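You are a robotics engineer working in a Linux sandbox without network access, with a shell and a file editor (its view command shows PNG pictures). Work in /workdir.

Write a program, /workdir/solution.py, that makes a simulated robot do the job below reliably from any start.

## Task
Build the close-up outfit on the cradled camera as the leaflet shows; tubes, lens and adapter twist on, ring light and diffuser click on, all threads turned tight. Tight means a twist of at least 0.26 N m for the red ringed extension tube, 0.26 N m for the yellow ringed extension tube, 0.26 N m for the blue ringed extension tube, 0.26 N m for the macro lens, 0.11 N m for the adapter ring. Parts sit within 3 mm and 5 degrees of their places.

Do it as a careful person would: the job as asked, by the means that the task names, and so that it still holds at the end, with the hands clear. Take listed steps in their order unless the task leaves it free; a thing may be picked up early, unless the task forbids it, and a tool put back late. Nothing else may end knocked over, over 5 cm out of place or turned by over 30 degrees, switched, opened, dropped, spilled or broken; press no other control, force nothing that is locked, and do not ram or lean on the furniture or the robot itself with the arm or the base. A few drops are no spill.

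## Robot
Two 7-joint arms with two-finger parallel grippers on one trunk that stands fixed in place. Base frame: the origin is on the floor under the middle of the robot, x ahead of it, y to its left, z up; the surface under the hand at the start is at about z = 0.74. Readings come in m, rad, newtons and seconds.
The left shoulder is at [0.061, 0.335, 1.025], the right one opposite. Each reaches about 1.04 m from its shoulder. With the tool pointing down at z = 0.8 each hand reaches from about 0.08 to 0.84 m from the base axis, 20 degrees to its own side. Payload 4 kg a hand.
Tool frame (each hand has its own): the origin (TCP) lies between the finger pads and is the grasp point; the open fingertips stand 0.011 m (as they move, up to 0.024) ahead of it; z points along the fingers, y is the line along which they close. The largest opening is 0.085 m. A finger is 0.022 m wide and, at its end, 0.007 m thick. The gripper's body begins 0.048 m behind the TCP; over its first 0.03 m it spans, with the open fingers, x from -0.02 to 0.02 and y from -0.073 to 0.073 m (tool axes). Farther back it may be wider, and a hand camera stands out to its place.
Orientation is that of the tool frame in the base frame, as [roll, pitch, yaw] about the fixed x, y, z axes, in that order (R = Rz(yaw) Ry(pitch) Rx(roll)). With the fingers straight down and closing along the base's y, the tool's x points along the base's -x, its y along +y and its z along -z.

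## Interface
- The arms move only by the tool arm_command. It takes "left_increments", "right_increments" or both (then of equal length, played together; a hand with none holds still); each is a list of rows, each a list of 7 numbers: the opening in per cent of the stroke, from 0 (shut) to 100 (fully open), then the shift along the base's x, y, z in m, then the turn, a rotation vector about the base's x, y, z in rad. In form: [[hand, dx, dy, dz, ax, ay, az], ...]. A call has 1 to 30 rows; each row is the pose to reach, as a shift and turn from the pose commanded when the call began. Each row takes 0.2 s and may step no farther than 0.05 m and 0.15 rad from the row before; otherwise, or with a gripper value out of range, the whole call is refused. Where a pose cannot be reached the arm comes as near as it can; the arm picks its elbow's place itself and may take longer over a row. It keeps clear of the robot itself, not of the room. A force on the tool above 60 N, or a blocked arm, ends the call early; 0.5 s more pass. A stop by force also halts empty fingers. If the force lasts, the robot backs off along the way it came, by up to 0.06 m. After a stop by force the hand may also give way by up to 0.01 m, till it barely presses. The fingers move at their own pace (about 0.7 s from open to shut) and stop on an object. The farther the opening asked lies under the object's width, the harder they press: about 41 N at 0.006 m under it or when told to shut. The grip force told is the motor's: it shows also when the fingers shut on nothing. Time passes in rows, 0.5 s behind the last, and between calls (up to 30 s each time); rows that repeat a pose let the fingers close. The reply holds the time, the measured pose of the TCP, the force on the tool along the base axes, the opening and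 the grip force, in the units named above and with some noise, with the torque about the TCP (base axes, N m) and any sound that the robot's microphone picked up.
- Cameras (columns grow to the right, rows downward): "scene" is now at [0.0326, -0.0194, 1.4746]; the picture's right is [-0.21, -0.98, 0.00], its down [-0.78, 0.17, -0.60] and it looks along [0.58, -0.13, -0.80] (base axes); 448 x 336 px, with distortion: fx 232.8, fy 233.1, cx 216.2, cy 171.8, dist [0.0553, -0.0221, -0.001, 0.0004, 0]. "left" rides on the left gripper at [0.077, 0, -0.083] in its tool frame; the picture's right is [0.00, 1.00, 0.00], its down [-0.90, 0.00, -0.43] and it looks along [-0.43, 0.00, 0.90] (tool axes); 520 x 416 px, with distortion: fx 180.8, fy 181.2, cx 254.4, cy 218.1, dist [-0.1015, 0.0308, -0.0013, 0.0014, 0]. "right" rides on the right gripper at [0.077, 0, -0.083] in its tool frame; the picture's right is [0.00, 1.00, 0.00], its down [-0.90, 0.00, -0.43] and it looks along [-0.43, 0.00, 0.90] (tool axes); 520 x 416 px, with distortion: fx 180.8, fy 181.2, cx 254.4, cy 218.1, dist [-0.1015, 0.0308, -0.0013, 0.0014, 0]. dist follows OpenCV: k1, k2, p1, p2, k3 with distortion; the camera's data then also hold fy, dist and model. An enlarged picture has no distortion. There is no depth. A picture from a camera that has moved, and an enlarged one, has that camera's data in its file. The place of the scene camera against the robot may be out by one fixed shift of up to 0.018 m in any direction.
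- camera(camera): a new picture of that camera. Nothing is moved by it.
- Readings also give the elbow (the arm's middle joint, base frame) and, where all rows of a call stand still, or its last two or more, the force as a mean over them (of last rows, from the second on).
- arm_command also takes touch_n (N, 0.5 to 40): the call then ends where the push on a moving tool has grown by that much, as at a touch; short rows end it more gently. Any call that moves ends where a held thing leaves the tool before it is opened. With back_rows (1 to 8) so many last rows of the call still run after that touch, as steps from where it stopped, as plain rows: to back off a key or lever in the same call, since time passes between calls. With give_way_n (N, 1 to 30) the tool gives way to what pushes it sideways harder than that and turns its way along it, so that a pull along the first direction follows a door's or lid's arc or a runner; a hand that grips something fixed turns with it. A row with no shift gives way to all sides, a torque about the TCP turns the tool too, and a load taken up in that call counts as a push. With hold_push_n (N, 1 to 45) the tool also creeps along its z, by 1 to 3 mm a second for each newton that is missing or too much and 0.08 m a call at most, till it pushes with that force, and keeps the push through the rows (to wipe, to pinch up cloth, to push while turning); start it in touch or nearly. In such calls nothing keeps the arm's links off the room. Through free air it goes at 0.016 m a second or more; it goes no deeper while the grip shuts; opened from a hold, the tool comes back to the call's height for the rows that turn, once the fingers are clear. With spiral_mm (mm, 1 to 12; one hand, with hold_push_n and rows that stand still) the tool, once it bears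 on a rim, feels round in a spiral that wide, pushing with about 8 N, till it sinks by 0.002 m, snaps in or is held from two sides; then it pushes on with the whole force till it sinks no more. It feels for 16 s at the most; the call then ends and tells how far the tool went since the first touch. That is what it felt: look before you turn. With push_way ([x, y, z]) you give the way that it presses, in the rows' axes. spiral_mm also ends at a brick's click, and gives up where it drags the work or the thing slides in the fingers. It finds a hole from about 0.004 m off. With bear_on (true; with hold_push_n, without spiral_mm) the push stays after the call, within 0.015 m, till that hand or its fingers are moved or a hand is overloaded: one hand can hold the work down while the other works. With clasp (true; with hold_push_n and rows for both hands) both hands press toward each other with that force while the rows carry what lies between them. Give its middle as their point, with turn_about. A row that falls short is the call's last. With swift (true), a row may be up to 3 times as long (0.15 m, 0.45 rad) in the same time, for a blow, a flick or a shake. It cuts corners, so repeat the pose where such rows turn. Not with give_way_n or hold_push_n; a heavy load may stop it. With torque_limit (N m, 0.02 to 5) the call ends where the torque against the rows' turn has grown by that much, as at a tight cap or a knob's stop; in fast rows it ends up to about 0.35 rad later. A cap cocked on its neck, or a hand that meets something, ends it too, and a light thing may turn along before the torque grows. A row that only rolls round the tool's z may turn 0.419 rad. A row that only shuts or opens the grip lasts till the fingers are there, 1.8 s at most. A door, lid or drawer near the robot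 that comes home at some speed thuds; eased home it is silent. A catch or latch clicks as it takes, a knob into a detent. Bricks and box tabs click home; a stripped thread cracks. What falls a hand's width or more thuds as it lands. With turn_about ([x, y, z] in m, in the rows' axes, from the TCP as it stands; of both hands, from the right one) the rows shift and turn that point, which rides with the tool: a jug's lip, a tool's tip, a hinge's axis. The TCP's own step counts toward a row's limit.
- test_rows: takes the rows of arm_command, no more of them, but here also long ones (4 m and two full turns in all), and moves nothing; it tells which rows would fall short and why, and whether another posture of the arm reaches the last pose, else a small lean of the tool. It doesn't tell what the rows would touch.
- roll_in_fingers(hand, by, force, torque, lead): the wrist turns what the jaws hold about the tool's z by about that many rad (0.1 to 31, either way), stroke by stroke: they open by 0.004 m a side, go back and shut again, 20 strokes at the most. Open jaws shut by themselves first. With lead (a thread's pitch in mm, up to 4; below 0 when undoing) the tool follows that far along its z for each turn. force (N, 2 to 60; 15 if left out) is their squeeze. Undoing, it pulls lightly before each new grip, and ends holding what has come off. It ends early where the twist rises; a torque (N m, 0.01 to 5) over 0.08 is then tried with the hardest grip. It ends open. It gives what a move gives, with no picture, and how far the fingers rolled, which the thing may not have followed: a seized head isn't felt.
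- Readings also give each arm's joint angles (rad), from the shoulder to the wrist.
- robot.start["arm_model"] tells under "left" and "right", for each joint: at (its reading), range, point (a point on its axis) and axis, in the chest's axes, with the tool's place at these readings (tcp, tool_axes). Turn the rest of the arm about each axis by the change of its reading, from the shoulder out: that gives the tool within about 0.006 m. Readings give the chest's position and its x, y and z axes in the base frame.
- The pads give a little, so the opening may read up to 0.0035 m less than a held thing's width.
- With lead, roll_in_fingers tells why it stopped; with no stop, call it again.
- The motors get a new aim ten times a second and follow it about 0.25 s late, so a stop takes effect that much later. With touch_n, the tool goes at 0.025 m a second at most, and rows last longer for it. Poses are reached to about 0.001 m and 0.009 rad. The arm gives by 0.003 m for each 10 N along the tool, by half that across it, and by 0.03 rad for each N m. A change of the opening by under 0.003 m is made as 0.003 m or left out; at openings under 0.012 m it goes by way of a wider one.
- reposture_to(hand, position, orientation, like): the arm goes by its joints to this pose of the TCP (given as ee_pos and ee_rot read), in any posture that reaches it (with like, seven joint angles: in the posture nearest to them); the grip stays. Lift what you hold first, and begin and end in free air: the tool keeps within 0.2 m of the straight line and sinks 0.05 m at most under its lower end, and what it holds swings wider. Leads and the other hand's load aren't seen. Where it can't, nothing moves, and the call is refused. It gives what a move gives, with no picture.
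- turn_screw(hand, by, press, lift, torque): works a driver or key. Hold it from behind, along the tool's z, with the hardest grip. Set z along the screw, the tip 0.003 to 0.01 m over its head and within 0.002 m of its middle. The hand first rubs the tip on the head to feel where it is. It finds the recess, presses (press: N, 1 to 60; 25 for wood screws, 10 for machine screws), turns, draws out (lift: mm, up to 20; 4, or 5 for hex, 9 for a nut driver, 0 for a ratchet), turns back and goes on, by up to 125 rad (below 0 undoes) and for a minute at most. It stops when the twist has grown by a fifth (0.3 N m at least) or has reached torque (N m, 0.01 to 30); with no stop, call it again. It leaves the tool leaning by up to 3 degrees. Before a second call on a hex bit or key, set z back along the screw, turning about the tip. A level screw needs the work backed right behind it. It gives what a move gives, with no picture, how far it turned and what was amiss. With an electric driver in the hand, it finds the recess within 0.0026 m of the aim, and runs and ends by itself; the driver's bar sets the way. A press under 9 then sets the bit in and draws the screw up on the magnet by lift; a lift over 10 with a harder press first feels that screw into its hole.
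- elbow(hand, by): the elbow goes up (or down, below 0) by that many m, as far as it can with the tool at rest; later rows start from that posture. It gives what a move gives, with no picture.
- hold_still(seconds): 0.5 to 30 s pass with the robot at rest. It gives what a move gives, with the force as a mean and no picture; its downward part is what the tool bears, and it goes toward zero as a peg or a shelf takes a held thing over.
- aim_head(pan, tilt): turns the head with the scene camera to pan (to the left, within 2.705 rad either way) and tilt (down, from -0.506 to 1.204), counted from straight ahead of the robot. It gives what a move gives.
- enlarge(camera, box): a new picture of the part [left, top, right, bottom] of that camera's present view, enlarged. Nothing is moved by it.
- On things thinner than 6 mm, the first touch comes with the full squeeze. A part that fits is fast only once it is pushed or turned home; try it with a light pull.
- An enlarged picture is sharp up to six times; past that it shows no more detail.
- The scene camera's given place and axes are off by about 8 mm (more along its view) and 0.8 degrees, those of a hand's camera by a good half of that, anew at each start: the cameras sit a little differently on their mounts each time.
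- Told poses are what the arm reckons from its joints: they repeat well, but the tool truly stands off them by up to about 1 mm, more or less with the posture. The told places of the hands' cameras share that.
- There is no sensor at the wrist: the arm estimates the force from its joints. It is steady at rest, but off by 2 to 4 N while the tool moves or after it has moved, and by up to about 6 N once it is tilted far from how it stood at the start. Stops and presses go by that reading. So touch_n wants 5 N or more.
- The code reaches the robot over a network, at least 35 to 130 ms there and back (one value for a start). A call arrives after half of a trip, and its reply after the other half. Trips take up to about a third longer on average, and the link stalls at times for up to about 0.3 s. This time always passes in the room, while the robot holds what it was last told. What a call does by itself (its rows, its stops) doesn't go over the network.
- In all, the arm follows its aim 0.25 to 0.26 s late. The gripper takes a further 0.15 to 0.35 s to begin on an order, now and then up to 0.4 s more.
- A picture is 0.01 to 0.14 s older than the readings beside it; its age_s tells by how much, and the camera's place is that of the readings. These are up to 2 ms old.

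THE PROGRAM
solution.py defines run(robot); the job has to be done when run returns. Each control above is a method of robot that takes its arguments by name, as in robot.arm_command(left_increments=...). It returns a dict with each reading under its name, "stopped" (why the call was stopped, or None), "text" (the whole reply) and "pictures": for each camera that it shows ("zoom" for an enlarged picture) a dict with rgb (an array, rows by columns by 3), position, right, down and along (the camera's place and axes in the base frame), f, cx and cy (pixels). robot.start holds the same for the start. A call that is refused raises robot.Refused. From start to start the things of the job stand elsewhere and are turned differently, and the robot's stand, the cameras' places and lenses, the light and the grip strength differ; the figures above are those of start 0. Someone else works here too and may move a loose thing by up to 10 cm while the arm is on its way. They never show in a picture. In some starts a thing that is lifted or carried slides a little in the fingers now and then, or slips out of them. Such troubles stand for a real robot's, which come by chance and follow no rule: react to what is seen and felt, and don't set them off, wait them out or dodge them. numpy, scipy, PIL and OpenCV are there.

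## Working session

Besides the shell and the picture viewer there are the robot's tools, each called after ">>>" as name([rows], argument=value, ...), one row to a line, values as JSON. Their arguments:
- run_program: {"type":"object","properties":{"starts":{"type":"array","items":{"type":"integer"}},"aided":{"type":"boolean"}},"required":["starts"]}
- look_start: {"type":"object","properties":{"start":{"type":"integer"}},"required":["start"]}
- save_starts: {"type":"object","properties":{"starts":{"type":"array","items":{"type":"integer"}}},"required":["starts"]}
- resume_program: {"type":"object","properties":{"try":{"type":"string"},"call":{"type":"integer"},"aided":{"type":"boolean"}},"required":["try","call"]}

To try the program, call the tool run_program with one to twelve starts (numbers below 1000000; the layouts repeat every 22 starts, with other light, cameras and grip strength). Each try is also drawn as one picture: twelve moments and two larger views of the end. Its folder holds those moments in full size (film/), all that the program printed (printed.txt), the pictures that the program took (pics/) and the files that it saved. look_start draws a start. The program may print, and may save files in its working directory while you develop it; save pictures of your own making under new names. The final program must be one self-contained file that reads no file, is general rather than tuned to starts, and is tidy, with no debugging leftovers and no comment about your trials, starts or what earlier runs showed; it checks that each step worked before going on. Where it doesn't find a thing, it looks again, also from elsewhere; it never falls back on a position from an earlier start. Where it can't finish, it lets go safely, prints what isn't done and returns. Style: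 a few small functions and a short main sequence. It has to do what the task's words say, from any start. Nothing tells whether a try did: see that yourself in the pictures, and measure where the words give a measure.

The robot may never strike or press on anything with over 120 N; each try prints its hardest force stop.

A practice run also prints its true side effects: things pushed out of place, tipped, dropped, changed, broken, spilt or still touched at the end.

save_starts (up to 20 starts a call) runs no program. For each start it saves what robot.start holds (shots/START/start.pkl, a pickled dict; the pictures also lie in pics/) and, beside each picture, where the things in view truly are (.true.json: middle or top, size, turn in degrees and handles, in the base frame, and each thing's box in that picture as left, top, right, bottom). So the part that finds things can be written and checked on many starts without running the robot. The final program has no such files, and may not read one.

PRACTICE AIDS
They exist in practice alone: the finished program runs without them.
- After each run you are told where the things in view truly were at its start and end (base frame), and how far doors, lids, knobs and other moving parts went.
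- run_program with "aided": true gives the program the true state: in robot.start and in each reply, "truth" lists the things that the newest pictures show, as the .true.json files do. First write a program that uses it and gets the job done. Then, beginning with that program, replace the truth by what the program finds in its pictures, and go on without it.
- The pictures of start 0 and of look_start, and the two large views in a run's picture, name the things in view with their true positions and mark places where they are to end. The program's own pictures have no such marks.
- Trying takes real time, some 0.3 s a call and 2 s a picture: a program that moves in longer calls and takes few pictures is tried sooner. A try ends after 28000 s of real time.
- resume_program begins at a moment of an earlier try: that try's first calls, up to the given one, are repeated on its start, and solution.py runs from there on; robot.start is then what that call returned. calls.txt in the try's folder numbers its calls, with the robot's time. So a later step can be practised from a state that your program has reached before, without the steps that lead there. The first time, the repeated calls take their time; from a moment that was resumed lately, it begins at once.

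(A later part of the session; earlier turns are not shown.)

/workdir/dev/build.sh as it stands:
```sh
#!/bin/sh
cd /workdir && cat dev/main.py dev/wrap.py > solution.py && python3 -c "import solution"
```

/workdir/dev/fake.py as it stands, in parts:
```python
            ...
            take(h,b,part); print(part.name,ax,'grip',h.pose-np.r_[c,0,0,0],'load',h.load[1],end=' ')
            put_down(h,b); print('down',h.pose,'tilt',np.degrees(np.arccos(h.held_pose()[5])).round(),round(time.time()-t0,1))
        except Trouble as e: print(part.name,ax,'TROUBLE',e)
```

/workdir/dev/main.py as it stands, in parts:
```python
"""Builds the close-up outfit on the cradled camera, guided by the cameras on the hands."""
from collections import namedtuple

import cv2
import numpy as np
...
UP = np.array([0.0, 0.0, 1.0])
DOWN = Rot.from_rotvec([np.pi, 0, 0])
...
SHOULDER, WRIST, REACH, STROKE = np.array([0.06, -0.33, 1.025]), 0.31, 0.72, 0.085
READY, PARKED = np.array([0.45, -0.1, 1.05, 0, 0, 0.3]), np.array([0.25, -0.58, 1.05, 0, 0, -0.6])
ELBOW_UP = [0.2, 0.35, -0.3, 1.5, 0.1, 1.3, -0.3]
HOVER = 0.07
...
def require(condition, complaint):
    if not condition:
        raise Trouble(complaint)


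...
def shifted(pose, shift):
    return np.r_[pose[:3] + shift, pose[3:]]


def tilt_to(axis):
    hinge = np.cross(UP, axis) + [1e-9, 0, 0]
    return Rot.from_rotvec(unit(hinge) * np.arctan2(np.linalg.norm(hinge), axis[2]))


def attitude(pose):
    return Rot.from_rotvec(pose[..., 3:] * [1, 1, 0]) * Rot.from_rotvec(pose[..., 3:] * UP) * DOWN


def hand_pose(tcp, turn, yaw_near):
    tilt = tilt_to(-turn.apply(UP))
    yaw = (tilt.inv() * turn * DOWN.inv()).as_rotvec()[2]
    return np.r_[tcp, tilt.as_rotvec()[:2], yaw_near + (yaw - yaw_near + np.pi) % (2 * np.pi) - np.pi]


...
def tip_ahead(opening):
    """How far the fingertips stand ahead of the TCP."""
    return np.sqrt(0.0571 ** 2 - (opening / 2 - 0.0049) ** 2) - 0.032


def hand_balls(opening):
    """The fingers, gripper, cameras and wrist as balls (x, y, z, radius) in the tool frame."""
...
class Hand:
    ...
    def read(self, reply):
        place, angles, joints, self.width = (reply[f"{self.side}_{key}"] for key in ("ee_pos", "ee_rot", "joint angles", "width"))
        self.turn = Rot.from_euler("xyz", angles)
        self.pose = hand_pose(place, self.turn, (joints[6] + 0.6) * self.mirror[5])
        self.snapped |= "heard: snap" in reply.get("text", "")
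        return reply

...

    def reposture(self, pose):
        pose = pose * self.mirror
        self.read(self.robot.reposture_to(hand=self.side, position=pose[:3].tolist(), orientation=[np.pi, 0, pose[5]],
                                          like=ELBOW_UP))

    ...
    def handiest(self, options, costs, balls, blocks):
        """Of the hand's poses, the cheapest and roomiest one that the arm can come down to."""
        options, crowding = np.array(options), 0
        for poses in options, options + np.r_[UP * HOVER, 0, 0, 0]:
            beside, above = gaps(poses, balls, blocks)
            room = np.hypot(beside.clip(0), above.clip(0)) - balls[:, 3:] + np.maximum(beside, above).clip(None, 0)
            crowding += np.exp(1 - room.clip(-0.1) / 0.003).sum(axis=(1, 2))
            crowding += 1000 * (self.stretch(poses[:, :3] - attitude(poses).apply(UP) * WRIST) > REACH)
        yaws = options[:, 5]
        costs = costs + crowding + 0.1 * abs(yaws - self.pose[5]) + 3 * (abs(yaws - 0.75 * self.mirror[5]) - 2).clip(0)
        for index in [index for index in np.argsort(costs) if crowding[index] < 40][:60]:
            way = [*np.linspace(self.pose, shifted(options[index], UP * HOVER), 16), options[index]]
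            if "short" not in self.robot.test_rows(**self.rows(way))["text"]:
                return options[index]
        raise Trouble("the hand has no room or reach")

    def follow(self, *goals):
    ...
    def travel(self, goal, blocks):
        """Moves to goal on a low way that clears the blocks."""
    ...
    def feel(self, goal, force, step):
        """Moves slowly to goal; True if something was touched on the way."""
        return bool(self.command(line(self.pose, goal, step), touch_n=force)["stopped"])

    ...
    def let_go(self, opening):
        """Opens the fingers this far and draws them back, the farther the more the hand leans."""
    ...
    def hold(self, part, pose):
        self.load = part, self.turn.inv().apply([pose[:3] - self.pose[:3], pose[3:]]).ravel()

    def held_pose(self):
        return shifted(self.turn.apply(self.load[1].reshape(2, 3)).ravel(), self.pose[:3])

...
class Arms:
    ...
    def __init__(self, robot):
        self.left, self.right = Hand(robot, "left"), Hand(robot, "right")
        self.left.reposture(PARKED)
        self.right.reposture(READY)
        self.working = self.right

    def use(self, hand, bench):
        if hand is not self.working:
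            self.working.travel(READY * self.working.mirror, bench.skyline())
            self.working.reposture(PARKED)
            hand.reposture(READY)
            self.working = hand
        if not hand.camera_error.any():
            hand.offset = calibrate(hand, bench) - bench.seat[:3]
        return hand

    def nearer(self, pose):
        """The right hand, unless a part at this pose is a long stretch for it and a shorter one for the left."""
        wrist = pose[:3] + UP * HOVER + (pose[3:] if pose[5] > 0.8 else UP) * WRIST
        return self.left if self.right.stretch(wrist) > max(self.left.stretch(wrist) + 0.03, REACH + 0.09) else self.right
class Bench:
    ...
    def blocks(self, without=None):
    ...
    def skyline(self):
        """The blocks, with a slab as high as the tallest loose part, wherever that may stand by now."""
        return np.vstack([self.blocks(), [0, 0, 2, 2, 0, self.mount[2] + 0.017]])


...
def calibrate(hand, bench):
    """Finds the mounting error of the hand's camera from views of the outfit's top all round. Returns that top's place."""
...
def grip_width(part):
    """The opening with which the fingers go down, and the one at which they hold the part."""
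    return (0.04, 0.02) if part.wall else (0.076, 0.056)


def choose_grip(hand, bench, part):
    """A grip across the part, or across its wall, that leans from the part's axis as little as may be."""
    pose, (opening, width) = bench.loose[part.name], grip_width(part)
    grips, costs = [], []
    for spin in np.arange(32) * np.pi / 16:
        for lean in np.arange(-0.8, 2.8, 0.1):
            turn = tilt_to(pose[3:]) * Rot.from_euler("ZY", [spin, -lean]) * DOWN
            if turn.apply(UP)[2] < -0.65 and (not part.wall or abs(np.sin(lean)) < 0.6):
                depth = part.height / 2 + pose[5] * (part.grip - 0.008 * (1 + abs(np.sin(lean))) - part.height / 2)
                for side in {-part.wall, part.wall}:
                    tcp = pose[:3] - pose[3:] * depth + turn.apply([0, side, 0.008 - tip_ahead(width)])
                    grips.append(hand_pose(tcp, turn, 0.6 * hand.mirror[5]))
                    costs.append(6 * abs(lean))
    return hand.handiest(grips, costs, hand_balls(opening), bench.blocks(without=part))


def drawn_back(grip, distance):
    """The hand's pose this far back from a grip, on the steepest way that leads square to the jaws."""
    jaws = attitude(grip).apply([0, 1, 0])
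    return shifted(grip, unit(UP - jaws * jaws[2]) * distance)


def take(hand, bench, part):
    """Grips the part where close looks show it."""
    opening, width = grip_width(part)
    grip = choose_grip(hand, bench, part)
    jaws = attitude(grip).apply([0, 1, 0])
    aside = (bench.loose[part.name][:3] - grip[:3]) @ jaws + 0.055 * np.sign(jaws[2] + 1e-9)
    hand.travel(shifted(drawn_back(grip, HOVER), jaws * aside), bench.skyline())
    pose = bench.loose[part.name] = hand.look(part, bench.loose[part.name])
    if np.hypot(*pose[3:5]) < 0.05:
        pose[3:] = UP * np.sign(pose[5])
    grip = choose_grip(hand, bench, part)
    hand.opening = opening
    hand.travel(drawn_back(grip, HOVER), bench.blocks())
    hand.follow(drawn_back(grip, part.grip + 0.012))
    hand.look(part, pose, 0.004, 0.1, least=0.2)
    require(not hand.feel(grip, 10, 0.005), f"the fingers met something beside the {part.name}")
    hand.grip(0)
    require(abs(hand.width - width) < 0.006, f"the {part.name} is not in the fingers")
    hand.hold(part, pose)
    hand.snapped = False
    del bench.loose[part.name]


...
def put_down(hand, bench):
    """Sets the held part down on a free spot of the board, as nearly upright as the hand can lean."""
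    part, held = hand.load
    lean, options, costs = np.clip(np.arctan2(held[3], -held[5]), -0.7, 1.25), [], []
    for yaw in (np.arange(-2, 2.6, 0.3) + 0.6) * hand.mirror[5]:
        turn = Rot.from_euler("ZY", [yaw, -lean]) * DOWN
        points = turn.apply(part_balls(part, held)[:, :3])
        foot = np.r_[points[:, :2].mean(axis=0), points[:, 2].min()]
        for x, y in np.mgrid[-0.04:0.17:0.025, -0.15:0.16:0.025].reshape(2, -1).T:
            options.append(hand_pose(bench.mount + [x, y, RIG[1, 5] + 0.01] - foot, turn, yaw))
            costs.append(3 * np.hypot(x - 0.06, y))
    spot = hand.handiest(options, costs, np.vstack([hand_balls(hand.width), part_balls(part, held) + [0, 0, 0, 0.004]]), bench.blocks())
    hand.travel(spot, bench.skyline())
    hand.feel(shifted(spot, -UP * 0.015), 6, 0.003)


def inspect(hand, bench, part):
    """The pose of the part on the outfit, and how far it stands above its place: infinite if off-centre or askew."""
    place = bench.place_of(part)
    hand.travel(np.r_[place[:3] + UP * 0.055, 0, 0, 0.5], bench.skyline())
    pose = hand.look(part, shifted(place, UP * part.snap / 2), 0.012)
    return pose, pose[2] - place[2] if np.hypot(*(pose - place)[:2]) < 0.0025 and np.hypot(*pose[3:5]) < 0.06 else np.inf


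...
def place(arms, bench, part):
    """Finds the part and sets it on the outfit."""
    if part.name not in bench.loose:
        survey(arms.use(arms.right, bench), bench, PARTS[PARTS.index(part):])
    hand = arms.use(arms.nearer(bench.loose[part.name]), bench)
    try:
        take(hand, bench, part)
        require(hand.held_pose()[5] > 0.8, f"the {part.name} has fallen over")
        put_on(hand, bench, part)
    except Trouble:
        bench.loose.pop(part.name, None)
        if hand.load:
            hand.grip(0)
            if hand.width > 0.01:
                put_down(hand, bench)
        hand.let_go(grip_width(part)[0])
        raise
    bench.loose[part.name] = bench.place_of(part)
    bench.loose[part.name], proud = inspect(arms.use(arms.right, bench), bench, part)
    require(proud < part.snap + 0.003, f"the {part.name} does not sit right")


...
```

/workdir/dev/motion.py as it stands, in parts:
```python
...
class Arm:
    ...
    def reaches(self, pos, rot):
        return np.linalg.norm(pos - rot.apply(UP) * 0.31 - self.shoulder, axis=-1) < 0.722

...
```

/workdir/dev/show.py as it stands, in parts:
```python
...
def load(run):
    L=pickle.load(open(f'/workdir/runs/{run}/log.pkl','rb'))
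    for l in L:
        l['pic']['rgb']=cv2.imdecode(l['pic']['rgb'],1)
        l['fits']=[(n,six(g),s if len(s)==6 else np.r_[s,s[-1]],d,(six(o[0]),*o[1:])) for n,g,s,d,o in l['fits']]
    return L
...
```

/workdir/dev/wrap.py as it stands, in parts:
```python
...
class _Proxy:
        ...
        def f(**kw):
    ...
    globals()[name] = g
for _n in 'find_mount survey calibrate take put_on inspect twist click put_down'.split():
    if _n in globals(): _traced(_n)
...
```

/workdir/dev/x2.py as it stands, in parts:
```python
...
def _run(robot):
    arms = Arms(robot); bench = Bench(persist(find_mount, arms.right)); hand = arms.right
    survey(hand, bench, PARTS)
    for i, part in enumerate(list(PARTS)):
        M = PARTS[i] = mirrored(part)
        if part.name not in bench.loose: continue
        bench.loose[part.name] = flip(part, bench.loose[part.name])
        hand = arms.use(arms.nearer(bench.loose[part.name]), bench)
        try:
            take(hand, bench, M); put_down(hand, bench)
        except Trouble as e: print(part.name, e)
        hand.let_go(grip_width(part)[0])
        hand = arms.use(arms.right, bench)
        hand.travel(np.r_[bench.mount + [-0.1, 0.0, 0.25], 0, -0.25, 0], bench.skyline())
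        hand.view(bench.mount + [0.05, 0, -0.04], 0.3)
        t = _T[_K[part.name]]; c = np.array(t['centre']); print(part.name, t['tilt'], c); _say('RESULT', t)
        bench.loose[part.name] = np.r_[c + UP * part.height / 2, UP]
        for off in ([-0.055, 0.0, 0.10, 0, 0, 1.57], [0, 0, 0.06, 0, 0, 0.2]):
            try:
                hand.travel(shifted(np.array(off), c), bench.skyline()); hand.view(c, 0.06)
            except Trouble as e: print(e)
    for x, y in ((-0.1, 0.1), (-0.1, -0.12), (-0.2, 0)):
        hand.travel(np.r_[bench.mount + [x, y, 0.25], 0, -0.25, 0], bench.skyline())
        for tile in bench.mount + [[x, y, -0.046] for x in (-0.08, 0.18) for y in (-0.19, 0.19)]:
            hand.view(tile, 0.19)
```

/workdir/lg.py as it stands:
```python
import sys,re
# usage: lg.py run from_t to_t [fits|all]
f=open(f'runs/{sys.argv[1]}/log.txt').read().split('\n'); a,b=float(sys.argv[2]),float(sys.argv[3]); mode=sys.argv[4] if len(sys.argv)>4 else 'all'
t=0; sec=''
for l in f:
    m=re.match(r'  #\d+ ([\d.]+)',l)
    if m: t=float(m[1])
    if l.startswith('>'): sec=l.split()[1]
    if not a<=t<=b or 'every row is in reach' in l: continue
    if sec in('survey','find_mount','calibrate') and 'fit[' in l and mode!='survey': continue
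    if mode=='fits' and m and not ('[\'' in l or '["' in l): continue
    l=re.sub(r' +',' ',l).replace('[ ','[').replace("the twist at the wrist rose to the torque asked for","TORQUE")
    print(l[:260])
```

View /workdir/pics/a.png

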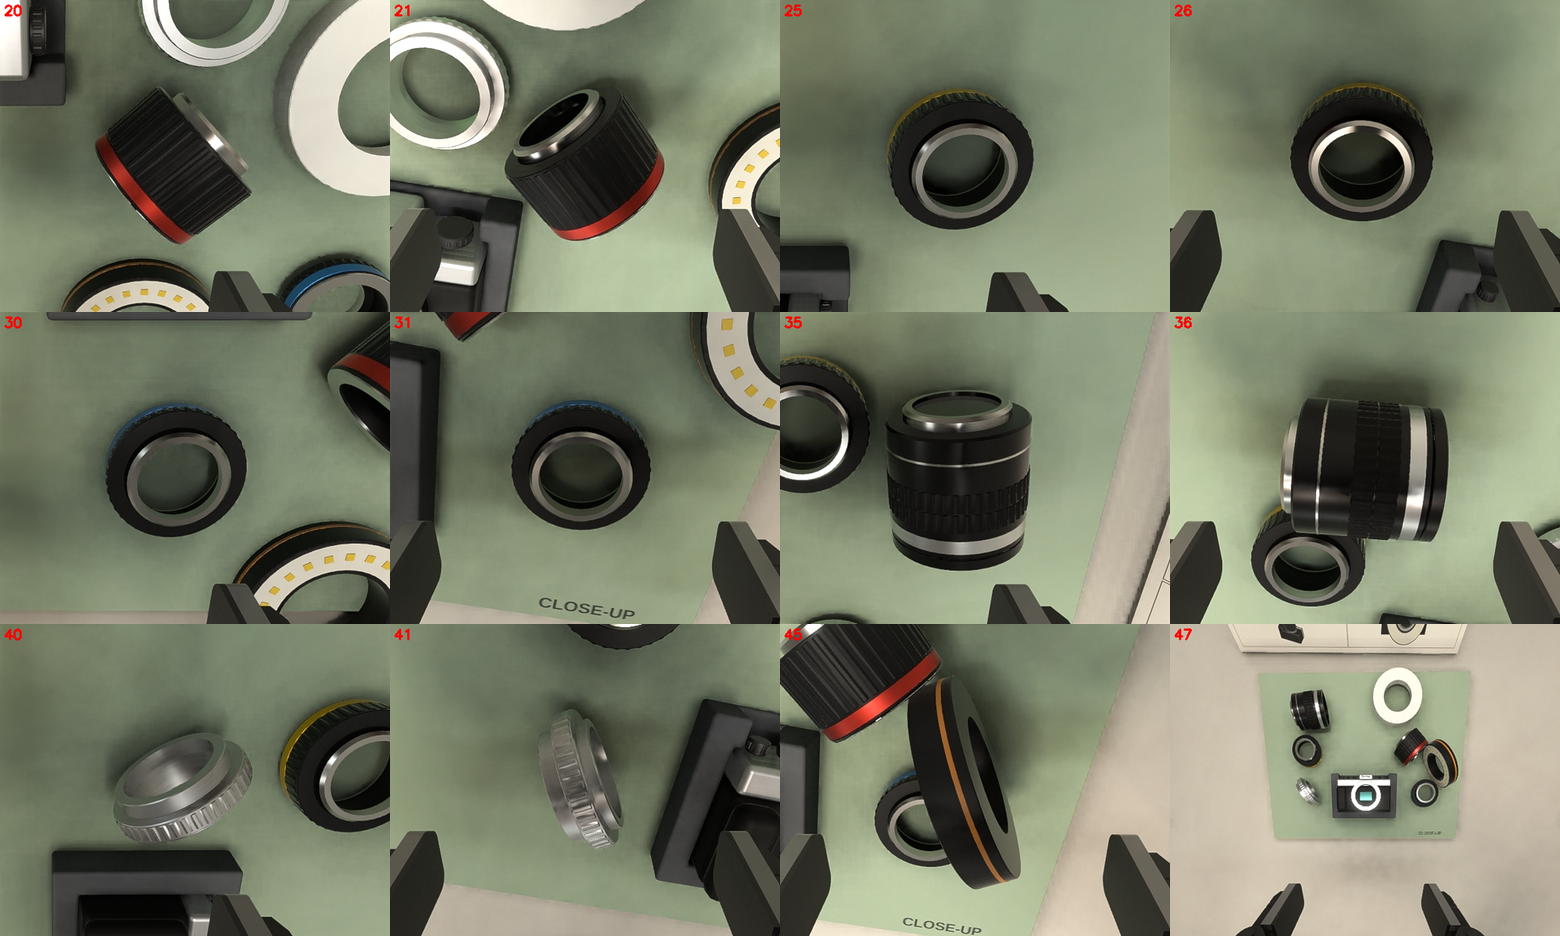

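```bash
cd /workdir; python3 - <<'EOF'
s=open('dev/main.py').read()
def rep(a,b):
    global s
    assert s.count(a)==1,(s.count(a),a)
    s=s.replace(a,b)
rep('''READY, PARKED = np.array([0.45, -0.1, 1.05, 0, 0, 0.3]), np.array([0.25, -0.58, 1.05, 0, 0, -0.6])
''','''READY, PARKED = np.array([0.42, -0.25, 1.05, 0, 0, 0.3]), np.array([0.25, -0.58, 1.05, 0, 0, -0.6])
''')
rep('''crowding += 1000 * (self.stretch(poses[:, :3] - attitude(poses).apply(UP) * WRIST) > REACH)''',
'''crowding += 1000 * ~self.reaches(poses)''')
rep('''    def reposture(self, pose):
''','''    def reaches(self, poses):
        stretch = self.stretch(poses[..., :3] - attitude(poses).apply(UP) * WRIST)
        return (stretch > 0.38) & (stretch < REACH)

    def reposture(self, pose):
        self.parked = pose is PARKED
''')
rep('''        self.left.reposture(PARKED)
        self.right.reposture(READY)
        self.working = self.right

    def use(self, hand, bench):
        if hand is not self.working:
            self.working.travel(READY * self.working.mirror, bench.skyline())
            self.working.reposture(PARKED)
            hand.reposture(READY)
            self.working = hand
        if not hand.camera_error.any():
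            hand.offset = calibrate(hand, bench) - bench.seat[:3]
        return hand
''','''        self.left.reposture(PARKED)
        self.right.reposture(READY)

    def other(self, hand):
        return self.left if hand is self.right else self.right

    def use(self, hand, bench):
        other = self.other(hand)
        if not other.parked:
            other.travel(READY * other.mirror, bench.skyline())
            other.reposture(PARKED)
        if hand.parked:
            hand.reposture(READY)
        if not hand.camera_error.any() and not hand.load:
            hand.offset = calibrate(hand, bench) - bench.seat[:3]
        return hand
''')
a=s.index('def choose_grip'); b=s.index('def drawn_back')
s=s[:a]+'''def gripping(part, pose, spin, lean, side):
    """The TCP and turn of a grip across the part, or across this side of its wall, that leans so far from its axis."""
    turn = tilt_to(pose[3:]) * Rot.from_euler("ZY", [spin, -lean]) * DOWN
    depth = part.height / 2 + np.cos(lean) * (part.grip - 0.008 * (1 + abs(np.sin(lean))) - part.height / 2)
    return pose[:3] - pose[3:] * depth + turn.apply([0, side, 0.008 - tip_ahead(grip_width(part)[1])]), turn


def choose_grip(hand, bench, part):
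    """A grip from above that leans from the part's axis as little as may be."""
    pose, grips, costs = bench.loose[part.name], [], []
    for spin, lean, side in product(np.arange(32) * np.pi / 16, np.arange(-7, 32) * np.pi / 32, {-part.wall, part.wall}):
        tcp, turn = gripping(part, pose, spin, lean, side)
        if turn.apply(UP)[2] < -0.85:
            grips.append(hand_pose(tcp, turn, 0.6 * hand.mirror[5]))
            costs.append(6 * abs(lean if pose[5] > -0.5 else np.pi - lean))
    return hand.handiest(grips, costs, hand_balls(grip_width(part)[0]), bench.blocks(without=part))


'''+s[b:]
rep("np.arange(-7, 32) * np.pi / 32","np.arange(-7, 40) * np.pi / 32")
rep('from collections import namedtuple\n','from collections import namedtuple\nfrom itertools import product\n')
rep('''    for yaw in (np.arange(-2, 2.6, 0.3) + 0.6) * hand.mirror[5]:
''','''    for yaw in (1.4 + np.linspace(-1, 1, 9) * (0.5 if lean > 0.6 else 1.6)) * hand.mirror[5]:
''')
rep('''def inspect(hand''','''def hand_over(giver, taker, bench):
    """Turns over a part that is held by its underside: the other hand takes it by its top."""
    part = giver.load[0]
    opening, width = grip_width(part)
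    taker.reposture(READY)
    giver.travel(np.array([bench.mount[0] - 0.16, -0.03, 0.95, np.pi / 2, 0, np.pi / 2]) * giver.mirror, bench.skyline())
    pose = giver.held_pose()
    grip = hand_pose(*gripping(part, pose, 0, 0, part.wall), 0)
    taker.opening = opening
    taker.follow(shifted(grip, pose[3:] * 0.1), shifted(grip, pose[3:] * (part.grip + 0.01)))
    close_on(taker, part, pose, grip)
    giver.let_go(opening)


def inspect(hand''')
rep('''def take(hand, bench, part):
    """Grips the part where close looks show it."""
    opening, width = grip_width(part)
''','''def close_on(hand, part, pose, grip):
    require(not hand.feel(grip, 10, 0.005), f"the fingers met something beside the {part.name}")
    hand.grip(0)
    require(abs(hand.width - grip_width(part)[1]) < 0.006, f"the {part.name} is not in the fingers")
    hand.hold(part, pose)


def take(hand, bench, part):
    """Grips the part where close looks show it."""
''')
rep('''    hand.opening = opening
    hand.travel(drawn_back(grip, HOVER), bench.blocks())''','''    hand.opening = grip_width(part)[0]
    hand.travel(drawn_back(grip, HOVER), bench.blocks())''')
rep('''    require(not hand.feel(grip, 10, 0.005), f"the fingers met something beside the {part.name}")
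    hand.grip(0)
    require(abs(hand.width - width) < 0.006, f"the {part.name} is not in the fingers")
    hand.hold(part, pose)
    hand.snapped = False''','''    close_on(hand, part, pose, grip)
    hand.snapped = False''')
open('dev/main.py','w').write(s)
s=open('dev/wrap.py').read()
s=s.replace("click put_down","click put_down hand_over")
open('dev/wrap.py','w').write(s)
s=open('dev/x2.py').read()
rep('''take(hand, bench, M); put_down(hand, bench)''','''take(hand, bench, M)
            hand_over(hand, arms.other(hand), bench); hand = arms.use(arms.other(hand), bench); put_down(hand, bench)''')
rep('''        hand.let_go(grip_width(part)[0])
''','''        for h in arms.left, arms.right:
            if not h.parked: h.let_go(grip_width(part)[0])
''')
open('dev/x2.py','w').write(s)
s=open('dev/fake.py').read()
rep('''            put_down(h,b);''','''            if ax[2]<0:
                f.verbose=part.name=='ring light'; print(); hand_over(h,arms.left,b); h=arms.use(arms.left,b); f.verbose=False
            put_down(h,b);''')
open('dev/fake.py','w').write(s)
EOF
python3 dev/fake.py
```

```text
red tube [0. 0. 1.] grip [ 0.    -0.     0.015  0.     0.     0.393] load [ 0.    -0.    -0.006  0.    -0.    -1.   ] down [ 0.66  -0.05   0.778  0.    -0.     0.2  ] tilt 0.0 0.5
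red tube [1. 0. 0.] grip [ 0.006 -0.002  0.011  0.191  0.296  0.029] load [ 0.017 -0.     0.007  0.957 -0.    -0.29 ] down [ 0.664 -0.061  0.771  1.183  0.404  1.9  ] tilt 2.0 0.4
red tube [-1.  0.  0.] grip [-0.01  -0.002  0.011  0.18  -0.494  3.092] load [ 0.014  0.     0.005  0.882  0.    -0.471] down [ 0.663 -0.06   0.774  1.022  0.349  1.9  ] tilt nan 0.4
red tube [0. 1. 0.] grip [ 0.     0.01   0.011 -0.491 -0.     1.571] load [ 0.014 -0.     0.005  0.882 -0.    -0.471] down [ 0.663 -0.06   0.774  1.022  0.349  1.9  ] tilt 0.0 0.4
red tube [ 0.  0. -1.] grip [0.    0.    0.015 0.    0.    0.393] load [-0.     0.     0.035 -0.     0.     1.   ] 
down [ 0.66  -0.025  0.778  0.     0.     0.2  ] tilt 0.0 0.4
yellow tube [0. 0. 1.] grip [ 0.    -0.     0.017  0.     0.     0.393] load [-0.     0.     0.004  0.    -0.    -1.   ] down [ 0.66  -0.05   0.772  0.    -0.     0.2  ] tilt 0.0 0.4
yellow tube [1. 0. 0.] grip [ 0.007 -0.002  0.011  0.191  0.296  0.029] load [ 0.009  0.     0.01   0.957 -0.    -0.29 ] down [ 0.664 -0.061  0.764  1.183  0.404  1.9  ] tilt 2.0 0.4
yellow tube [-1.  0.  0.] grip [-0.011 -0.002  0.011  0.18  -0.494  3.092] load [ 0.006 -0.     0.009  0.882  0.    -0.471] down [ 0.663 -0.06   0.767  1.022  0.349  1.9  ] tilt nan 0.4
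yellow tube [0. 1. 0.] grip [ 0.     0.011  0.011 -0.491 -0.     1.571] load [ 0.006 -0.     0.009  0.882 -0.    -0.471] down [ 0.663 -0.06   0.767  1.022  0.349  1.9  ] tilt 0.0 0.4
yellow tube [ 0.  0. -1.] grip [0.    0.    0.017 0.    0.    0.393] load [-0.     0.     0.029 -0.     0.     1.   ] 
down [ 0.66  -0.025  0.772  0.     0.     0.2  ] tilt 0.0 0.5
blue tube [0. 0. 1.] grip [ 0.    -0.     0.019  0.     0.     0.393] load [-0.    0.    0.01  0.   -0.   -1.  ] down [ 0.66  -0.05   0.771  0.    -0.     0.2  ] tilt 0.0 0.4
blue tube [ 0.  0. -1.] grip [0.    0.    0.019 0.    0.    0.393] load [-0.     0.     0.028 -0.     0.     1.   ] 
down [ 0.66  -0.025  0.771  0.     0.     0.2  ] tilt 0.0 0.4
macro lens [0. 0. 1.] grip [ 0.    -0.     0.02   0.     0.     0.393] load [ 0.   -0.   -0.01  0.   -0.   -1.  ] down [ 0.66  -0.05   0.793  0.    -0.     0.2  ] tilt 0.0 0.4
macro lens [1. 0. 0.] grip [ 0.008 -0.002  0.011  0.191  0.296  0.029] load [ 0.024 -0.     0.005  0.957 -0.    -0.29 ] down [ 0.662 -0.061  0.782  1.224  0.253  1.775] tilt 2.0 0.4
macro lens [-1.  0.  0.] grip [-0.013 -0.002  0.011  0.18  -0.494  3.092] load [ 0.02   0.     0.001  0.882  0.    -0.471] down [ 0.663 -0.06   0.786  1.022  0.349  1.9  ] tilt nan 0.4
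macro lens [0. 1. 0.] grip [ 0.     0.013  0.011 -0.491 -0.     1.571] load [ 0.02  -0.     0.001  0.882 -0.    -0.471] down [ 0.662 -0.061  0.786  1.057  0.219  1.775] tilt 0.0 0.3
macro lens [ 0.  0. -1.] grip [0.    0.    0.02  0.    0.    0.393] load [-0.    0.    0.05 -0.    0.    1.  ] 
down [ 0.66  -0.025  0.793  0.     0.     0.2  ] tilt 0.0 0.4
adapter ring [0. 0. 1.] grip [ 0.    -0.     0.016  0.     0.     0.393] load [-0.     0.     0.006  0.    -0.    -1.   ] down [ 0.66  -0.05   0.769  0.    -0.     0.2  ] tilt 0.0 0.5
adapter ring [ 0.  0. -1.] grip [0.    0.    0.016 0.    0.    0.393] load [-0.     0.     0.026 -0.     0.     1.   ] 
down [ 0.66  -0.025  0.769  0.     0.     0.2  ] tilt 0.0 0.7
ring light [0. 0. 1.] grip [ 0.013 -0.031  0.023  0.     0.     0.393] load [-0.    -0.034  0.015  0.    -0.    -1.   ] down [ 0.667 -0.083  0.775  0.    -0.     0.2  ] tilt 0.0 0.7
ring light [ 0.  0. -1.] grip [ 0.013 -0.031  0.023  0.     0.     0.393] load [-0.    -0.034  0.032 -0.     0.     1.   ] 
   19 [ 0.39  -0.03   0.95   1.571 -0.     1.571] zmax 0.95
   15 [ 0.356  0.037  0.984 -1.571  0.     0.   ] zmax 1.045
   4 [ 0.356  0.017  0.984 -1.571  0.     0.   ] zmax 0.984
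   1 [ 0.356  0.017  0.984 -1.571  0.     0.   ] zmax 0.984
   1 [ 0.39  -0.03   0.95   1.571 -0.     1.571] zmax 0.95
   3 [ 0.39  -0.156  0.95   1.571 -0.     1.571] zmax 0.95
   18 [ 0.42 -0.25  1.05  0.    0.    0.3 ] zmax 1.05
down [ 0.641 -0.053  0.775  0.    -0.    -0.6  ] tilt 0.0 0.9
diffuser [0. 0. 1.] grip [ 0.014 -0.034  0.023  0.     0.     0.393] load [-0.    -0.037  0.015  0.    -0.    -1.   ] down [ 0.692 -0.086  0.775  0.    -0.     0.2  ] tilt 0.0 0.7
diffuser [ 0.  0. -1.] grip [ 0.014 -0.034  0.023  0.     0.     0.393] load [-0.    -0.037  0.032 -0.     0.     1.   ] 
down [ 0.653 -0.036  0.775  0.    -0.    -0.2  ] tilt 0.0 0.8/workdir/dev/fake.py:37: RuntimeWarning: invalid value encountered in arccos
  put_down(h,b); print('down',h.pose,'tilt',np.degrees(np.arccos(h.held_pose()[5])).round(),round(time.time()-t0,1))
/workdir/dev/main.py:282: UserWarning: Gimbal lock detected. Setting third angle to zero since it is not possible to uniquely determine all angles.
  stopped = self.command(way[first:first + 25])["stopped"]
/workdir/dev/main.py:306: UserWarning: Gimbal lock detected. Setting third angle to zero since it is not possible to uniquely determine all angles.
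  self.command([self.pose] * 2)
/workdir/dev/main.py:314: UserWarning: Gimbal lock detected. Setting third angle to zero since it is not possible to uniquely determine all angles.
  if not self.command(line(self.pose, goal))["stopped"]:
```

```bash
cd /workdir; cat dev/main.py dev/wrap.py dev/x2.py > solution.py; python3 -c "import solution"
```

```text
(no output)
```

>>> run_program(starts=[21,3], aided=true)

```text
start 21: the program ran to its end; ended at 511 s after 260 calls; force stops 0; side effects: none; picture: runs/020_start21/film.png
truly, at the start (base frame, m): red ringed extension tube middle [0.541, 0.078, 0.768], turned 0.0 degrees; yellow ringed extension tube middle [0.638, 0.061, 0.76], turned 94.0 degrees; blue ringed extension tube middle [0.731, -0.297, 0.757], turned -66.0 degrees; macro lens middle [0.463, 0.039, 0.778], turned -178.0 degrees; adapter ring middle [0.645, -0.14, 0.758], turned -90.0 degrees; ring light middle [0.628, -0.315, 0.756], turned 166.0 degrees; diffuser ring middle [0.727, -0.18, 0.756], turned -90.0 degrees; cradled camera body middle [0.547, -0.115, 0.774], turned -90.0 degrees; close-up work board middle [0.615, -0.115, 0.755], turned -90.0 degrees; blue plug middle [0.499, 0.36, 0.746], turned -90.0 degrees; blue lead middle [0.67, 0.36, 0.743]; red plug middle [0.499, 0.4, 0.746], turned -90.0 degrees; red lead middle [0.67, 0.4, 0.743]; white plug middle [0.5, -0.58, 0.745], turned -90.0 degrees
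truly, at the end (base frame, m): red ringed extension tube middle [0.651, -0.045, 0.768], turned -79.0 degrees; yellow ringed extension tube middle [0.574, 0.004, 0.76], turned -161.0 degrees; blue ringed extension tube middle [0.7, 0.031, 0.757], turned 29.0 degrees; macro lens middle [0.5, 0.004, 0.778], turned 99.0 degrees; adapter ring middle [0.5, -0.218, 0.758], turned -109.0 degrees; ring light middle [0.699, 0.031, 0.769], turned 37.0 degrees; diffuser ring middle [0.42, -0.083, 0.753], turned -127.0 degrees; cradled camera body middle [0.547, -0.115, 0.774], turned -90.0 degrees; close-up work board middle [0.615, -0.115, 0.755], turned -90.0 degrees; red plug middle [0.499, 0.4, 0.746], turned -90.0 degrees; blue plug middle [0.499, 0.36, 0.746], turned -90.0 degrees
red tube 180 [ 0.651 -0.045  0.768]
yellow tube 180 [0.574 0.004 0.76 ]
blue tube 180 [0.7   0.031 0.757]
the arm fell short
macro lens 180 [0.5   0.004 0.778]
adapter ring 180 [ 0.5   -0.218  0.758]
ring light 180 [0.699 0.031 0.769]
the arm fell short
[480.5 #233 hand_over] diffuser the diffuser is not in the fingers
diffuser 6 [ 0.42  -0.083  0.753]
end t 510.8

start 3: the program ran to its end; ended at 504 s after 254 calls; force stops 0; side effects: macro lens is still touched; picture: runs/020_start3/film.png
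truly, at the start (base frame, m): red ringed extension tube middle [0.575, 0.019, 0.768], turned 151.0 degrees; yellow ringed extension tube middle [0.75, -0.072, 0.76], turned 44.0 degrees; blue ringed extension tube middle [0.756, 0.021, 0.757], turned 169.0 degrees; macro lens middle [0.551, -0.432, 0.77], turned 171.0 degrees; adapter ring middle [0.634, -0.113, 0.758], turned -25.0 degrees; ring light middle [0.669, -0.385, 0.755], turned 36.0 degrees; diffuser ring middle [0.727, -0.23, 0.756], turned -90.0 degrees; cradled camera body middle [0.547, -0.165, 0.774], turned -90.0 degrees; blue plug middle [0.499, 0.31, 0.746], turned -90.0 degrees; close-up work board middle [0.615, -0.165, 0.755], turned -90.0 degrees; red plug middle [0.499, 0.35, 0.746], turned -90.0 degrees
truly, at the end (base frame, m): red ringed extension tube middle [0.576, -0.045, 0.768], turned 176.0 degrees; yellow ringed extension tube middle [0.65, -0.02, 0.76], turned -112.0 degrees; blue ringed extension tube middle [0.491, -0.049, 0.757], turned 110.0 degrees; macro lens middle [0.148, -0.329, 0.768], turned 45.0 degrees; adapter ring middle [0.625, -0.096, 0.758], turned -100.0 degrees; ring light middle [0.501, -0.022, 0.769], turned -149.0 degrees; diffuser ring middle [0.447, -0.127, 0.756], turned -125.0 degrees; cradled camera body middle [0.547, -0.165, 0.774], turned -90.0 degrees; close-up work board middle [0.615, -0.165, 0.755], turned -90.0 degrees
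red tube 180 [ 0.576 -0.045  0.768]
yellow tube 180 [ 0.65 -0.02  0.76]
blue tube 180 [ 0.5   -0.02   0.757]
[296.4 #140 put_down] macro lens the arm fell short
macro lens 90 [ 0.148 -0.329  0.768]
the arm fell short
the arm fell short
adapter ring 180 [ 0.625 -0.096  0.758]
ring light 163 [ 0.501 -0.022  0.769]
[471.0 #227 hand_over] diffuser the diffuser is not in the fingers
diffuser 9 [ 0.447 -0.127  0.756]
end t 503.4
```

```bash
cd /workdir; python3 lg.py 020_start21 45 100 | cut -c1-250; echo;  python3 lg.py 020_start21 455 484 | cut -c1-250; echo; python3 lg.py 020_start3 262 310 | cut -c1-330
```

```text
 #25 57.9 R arm_7 [0.4383 -0.2396 1.0409 0.0026 -0.25 -0.0035] F=[0.7, 0.2, 0.5] w=0.0852 q=[0.1 1. -0.3] 
> take t=57.9 red tube
 #31 76.4 R arm_12 [0.538 0.13 0.8505 0.0105 0.0035 0.044 ] F=[2.1, -0.3, -1.5] w=0.0852 q=[0.3 1.3 -0.9] 
 fit[17] red tube [0.5429 0.0789 0.7485] ax=[0.02 0. -1. ] 179deg d=[3.5 2.6 4.1] q=0.44 m=1.00 err=[1.6 0.9 1. ] tilt=0
 #34 78.7 R arm_4 [0.543 0.0787 0.8536 0.0016 0. 0.003 ] F=[-0.1, 0.4, -0.4] w=0.0764 q=[0.3 1.2 -0.9] 
 #35 79.5 R arm_1 [0.543 0.0797 0.8232 0.0016 -0.002 0.003 ] F=[0.6, 1.4, 0.0] w=0.0764 q=[0.3 1.2 -0.9] 
 fit[18] red tube [0.5425 0.0776 0.7475] ax=[0.01 -0. -1. ] 179deg d=[-0.5 -1.3 -1. ] q=0.40 m=1.00 err=[1.2 -0.4 -0. ] tilt=0
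 #37 82.0 R arm_8 {'touch_n': 10} [0.5426 0.0784 0.7822 -0.0004 0.002 -0.005 ] F=[1.5, -0.4, 0.1] w=0.076 q=[0.3 1.1 -0.9] 
 #38 83.9 R arm_1 [0.5428 0.0781 0.7822 -0.0004 0. -0.005 ] F=[1.9, 1.2, 0.6] w=0.0544 q=[0.3 1.1 -0.9] 
> hand_over t=83.9
 #39 86.3 L repo0 [0.4199 0.2495 1.0495 0.0059 0.0003 -0.297 ] F=[-0.9, 2.1, 1.9] w=0.0852 q=[0.1 1.3 0. ] 
 #40 91.1 R arm_21 [0.3801 -0.0299 0.9506 1.5724 -0.0035 1.5694] F=[2.9, -0.2, -1.0] w=0.0544 q=[0.8 0.2 1. ] 
 #41 94.6 L arm_15 [0.3792 0.0335 0.9508 -1.5756 0.0063 -0.002 ] F=[-1.1, 4.6, -2.8] w=0.0764 q=[-1.4 1.1 1.6] 
 #42 96.8 L arm_8 {'touch_n': 10} [0.3796 -0.0012 0.9514 -1.5726 0.0016 0.001 ] F=[-0.8, 5.6, -2.0] w=0.0764 q=[-1.6 1.1 1.7] 
 #43 99.2 L arm_1 [0.3795 -0.0006 0.9511 -1.5636 -0.0031 0. ] F=[-1.8, 5.9, -2.2] w=0.0569 q=[-1.6 1.1 1.7] 

 #219 456.6 R arm_13 [0.6917 0.03 0.8366 -0.0024 -0.0103 0.332 ] F=[1.0, 0.4, -1.2] w=0.0848 q=[0.1 1.7 -0.2] ['right hand out of reach, approached as far as the arm can: row 12 (row 12: joint 4 at its end (1 is at the shoulder); short by 0.007 m and
> take t=456.6 diffuser
 #221 459.6 R arm_8 [0.7464 -0.228 0.8535 -0.0063 0.0005 0.409 ] F=[0.5, 0.3, 0.1] w=0.0848 q=[0.1 1.5 0.2] 
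 fit[45] diffuser [0.7275 -0.1805 0.7471] ax=[0. -0. -1.] 180deg d=[3.1 -2.4 -3.4] q=0.81 m=1.00 err=[0.4 -0.5 -0.4] tilt=0
 #224 462.3 R arm_4 [0.7138 -0.146 0.8492 -0.0013 0.0071 0.4 ] F=[2.7, 0.6, 0.3] w=0.0404 q=[0.1 1.4 0.1] 
 #225 463.2 R arm_2 [0.7136 -0.1468 0.8008 0.0026 -0.0022 0.391 ] F=[1.1, 1.0, -0.3] w=0.0404 q=[0.1 1.3 0.1] 
 fit[46] diffuser [0.7272 -0.1793 0.7472] ax=[0. -0. -1.] 180deg d=[-0.3 1.3 0. ] q=0.62 m=0.88 err=[0.2 0.8 -0.3] tilt=0
 #227 465.1 R arm_5 {'touch_n': 10} [0.7131 -0.1468 0.7782 0.0026 -0.0022 0.391 ] F=[1.3, 1.6, -0.9] w=0.0404 q=[0.1 1.2 0.1] 
 #228 466.4 R arm_1 [0.7134 -0.1468 0.7796 0.0026 -0.0022 0.391 ] F=[0.3, 0.5, -0.9] w=0.0216 q=[0.1 1.2 0.1] 
> hand_over t=466.4
 #229 469.5 L repo0 [0.4199 0.2494 1.05 -0.0015 0.0005 -0.298 ] F=[-2.6, 1.7, -1.8] w=0.0848 q=[0.1 1.3 0. ] 
 #230 473.9 R arm_19 [0.3794 -0.0301 0.9496 1.5697 -0.0053 1.57 ] F=[2.4, 0.6, -1.1] w=0.0216 q=[0. 0.2 1.8] 
 #231 477.4 L arm_15 [0.4164 0.0377 0.9867 -1.5776 0.0047 0.001 ] F=[-1.6, 4.2, -1.4] w=0.0396 q=[-1.4 1.2 1.4] 
 #232 478.9 L arm_5 {'touch_n': 10} [0.4159 0.0168 0.9861 -1.5746 0.0047 0. ] F=[-2.4, 6.3, -2.0] w=0.0396 q=[-1.5 1.2 1.4] 
 #233 480.5 L arm_1 [0.4166 0.0184 0.9895 -1.5825 0.0189 -0.0069] F=[-1.5, 8.8, 6.6] w=0.0036 q=[-1.5 1.2 1.4] 
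TROUBLE hand_over the diffuser is not in the fingers
 #234 481.8 L arm_1 [0.4166 0.017 0.9857 -1.5725 0.0141 -0.002 ] F=[0.0, 5.9, -0.3] w=0.04 q=[-1.5 1.2 1.4] 
 #235 483.0 L arm_3 [0.4177 0.1434 0.986 -1.5706 0.0079 0.002 ] F=[-1.7, 6.0, -1.6] w=0.04 q=[-1.1 1.3 1.3] 

 #128 263.5 R arm_9 {'touch_n': 10} [0.5518 -0.434 0.7907 0.002 -0.0017 0.195 ] F=[1.2, -0.6, 0.5] w=0.0764 q=[0.1 0.8 0.3] 
 #129 265.4 R arm_1 [0.5519 -0.4338 0.7909 0.002 -0.0017 0.195 ] F=[0.9, -0.6, 0.7] w=0.0564 q=[0.1 0.8 0.3] 
> hand_over t=265.4
 #130 268.6 L repo0 [0.4197 0.2496 1.05 0.0002 0.002 -0.297 ] F=[1.1, -0.2, -0.8] w=0.0852 q=[0. 1.3 0. ] 
 #131 273.3 R arm_20 [0.38 -0.0303 0.9503 1.5706 0.0028 1.5725] F=[-0.5, -1.3, -0.5] w=0.0564 q=[-0.2 0.2 2.1] 
 #132 276.9 L arm_15 [0.3798 0.0504 0.9495 -1.5776 -0.0047 -0.001 ] F=[-1.2, -2.7, -2.5] w=0.0764 q=[-1.4 1.1 1.6] 
 #133 279.2 L arm_8 {'touch_n': 10} [0.3804 0.0106 0.9501 -1.5726 0.0079 -0.001 ] F=[-0.7, -2.8, -1.4] w=0.0764 q=[-1.5 1.1 1.6] 
 #134 281.1 L arm_1 [0.3804 0.011 0.9498 -1.5656 0.0063 -0.002 ] F=[-2.0, -4.0, -1.4] w=0.0564 q=[-1.5 1.1 1.6] 
 #135 282.4 R arm_1 [0.3802 -0.0306 0.9502 1.5706 0.0028 1.5725] F=[-0.6, -0.7, 1.7] w=0.0768 q=[-0.2 0.2 2.1] 
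 #136 283.6 R arm_3 [0.3798 -0.1568 0.9498 1.571 -0.0019 1.5696] F=[0.4, -0.4, 2.0] w=0.0768 q=[-0.2 0.6 2. ] 
 #137 288.2 R arm_18 [0.42 -0.2493 1.05 0.0006 -0.0072 0.302 ] F=[0.2, -0.1, 0.3] w=0.0852 q=[0.2 1.3 -0.1] 
 #138 292.2 R repo0 [0.2497 -0.5798 1.05 -0.0013 0.0009 -0.602 ] F=[0.6, 0.0, 1.5] w=0.0852 q=[-0. 1.3 0.3] 
> put_down t=292.2
 #140 296.4 L arm_16 [0.4999 -0.0965 0.8262 -0.0114 -0.0067 -0.602 ] F=[-8.3, 8.6, 23.5] w=0.0556 q=[-0.3 1.1 0. ] 
TROUBLE put_down the arm fell short
 #141 298.7 L arm_1 [0.5 -0.0962 0.8259 -0.0137 -0.01 -0.602 ] F=[1.5, 1.5, 0.3] w=0.076 q=[-0.3 1.1 0. ] 
 #142 299.8 L arm_2 [0.4994 -0.0944 0.8586 -0.003 0.002 -0.602 ] F=[-0.1, 1.1, -1.3] w=0.076 q=[-0.3 1.2 0. ] 
 #143 303.0 L arm_11 [0.42 0.2498 1.0503 -0.0021 -0.0014 -0.297 ] F=[2.2, -0.3, 0.0] w=0.0848 q=[-0.1 1.3 0.2] 
 #144 307.1 L repo0 [0.25 0.58 1.0501 -0.0041 -0.0004 0.597 ] F=[1.3, -1.1, -0.1] w=0.0848 q=[-0. 1.3 0.3] 
 #145 309.8 R repo0 [0.4199 -0.25 1.0495 -0.0015 -0.0005 0.3 ] F=[1.4, -0.9, -0.5] w=0.0852 q=[0.1 1.3 0. ] 
```

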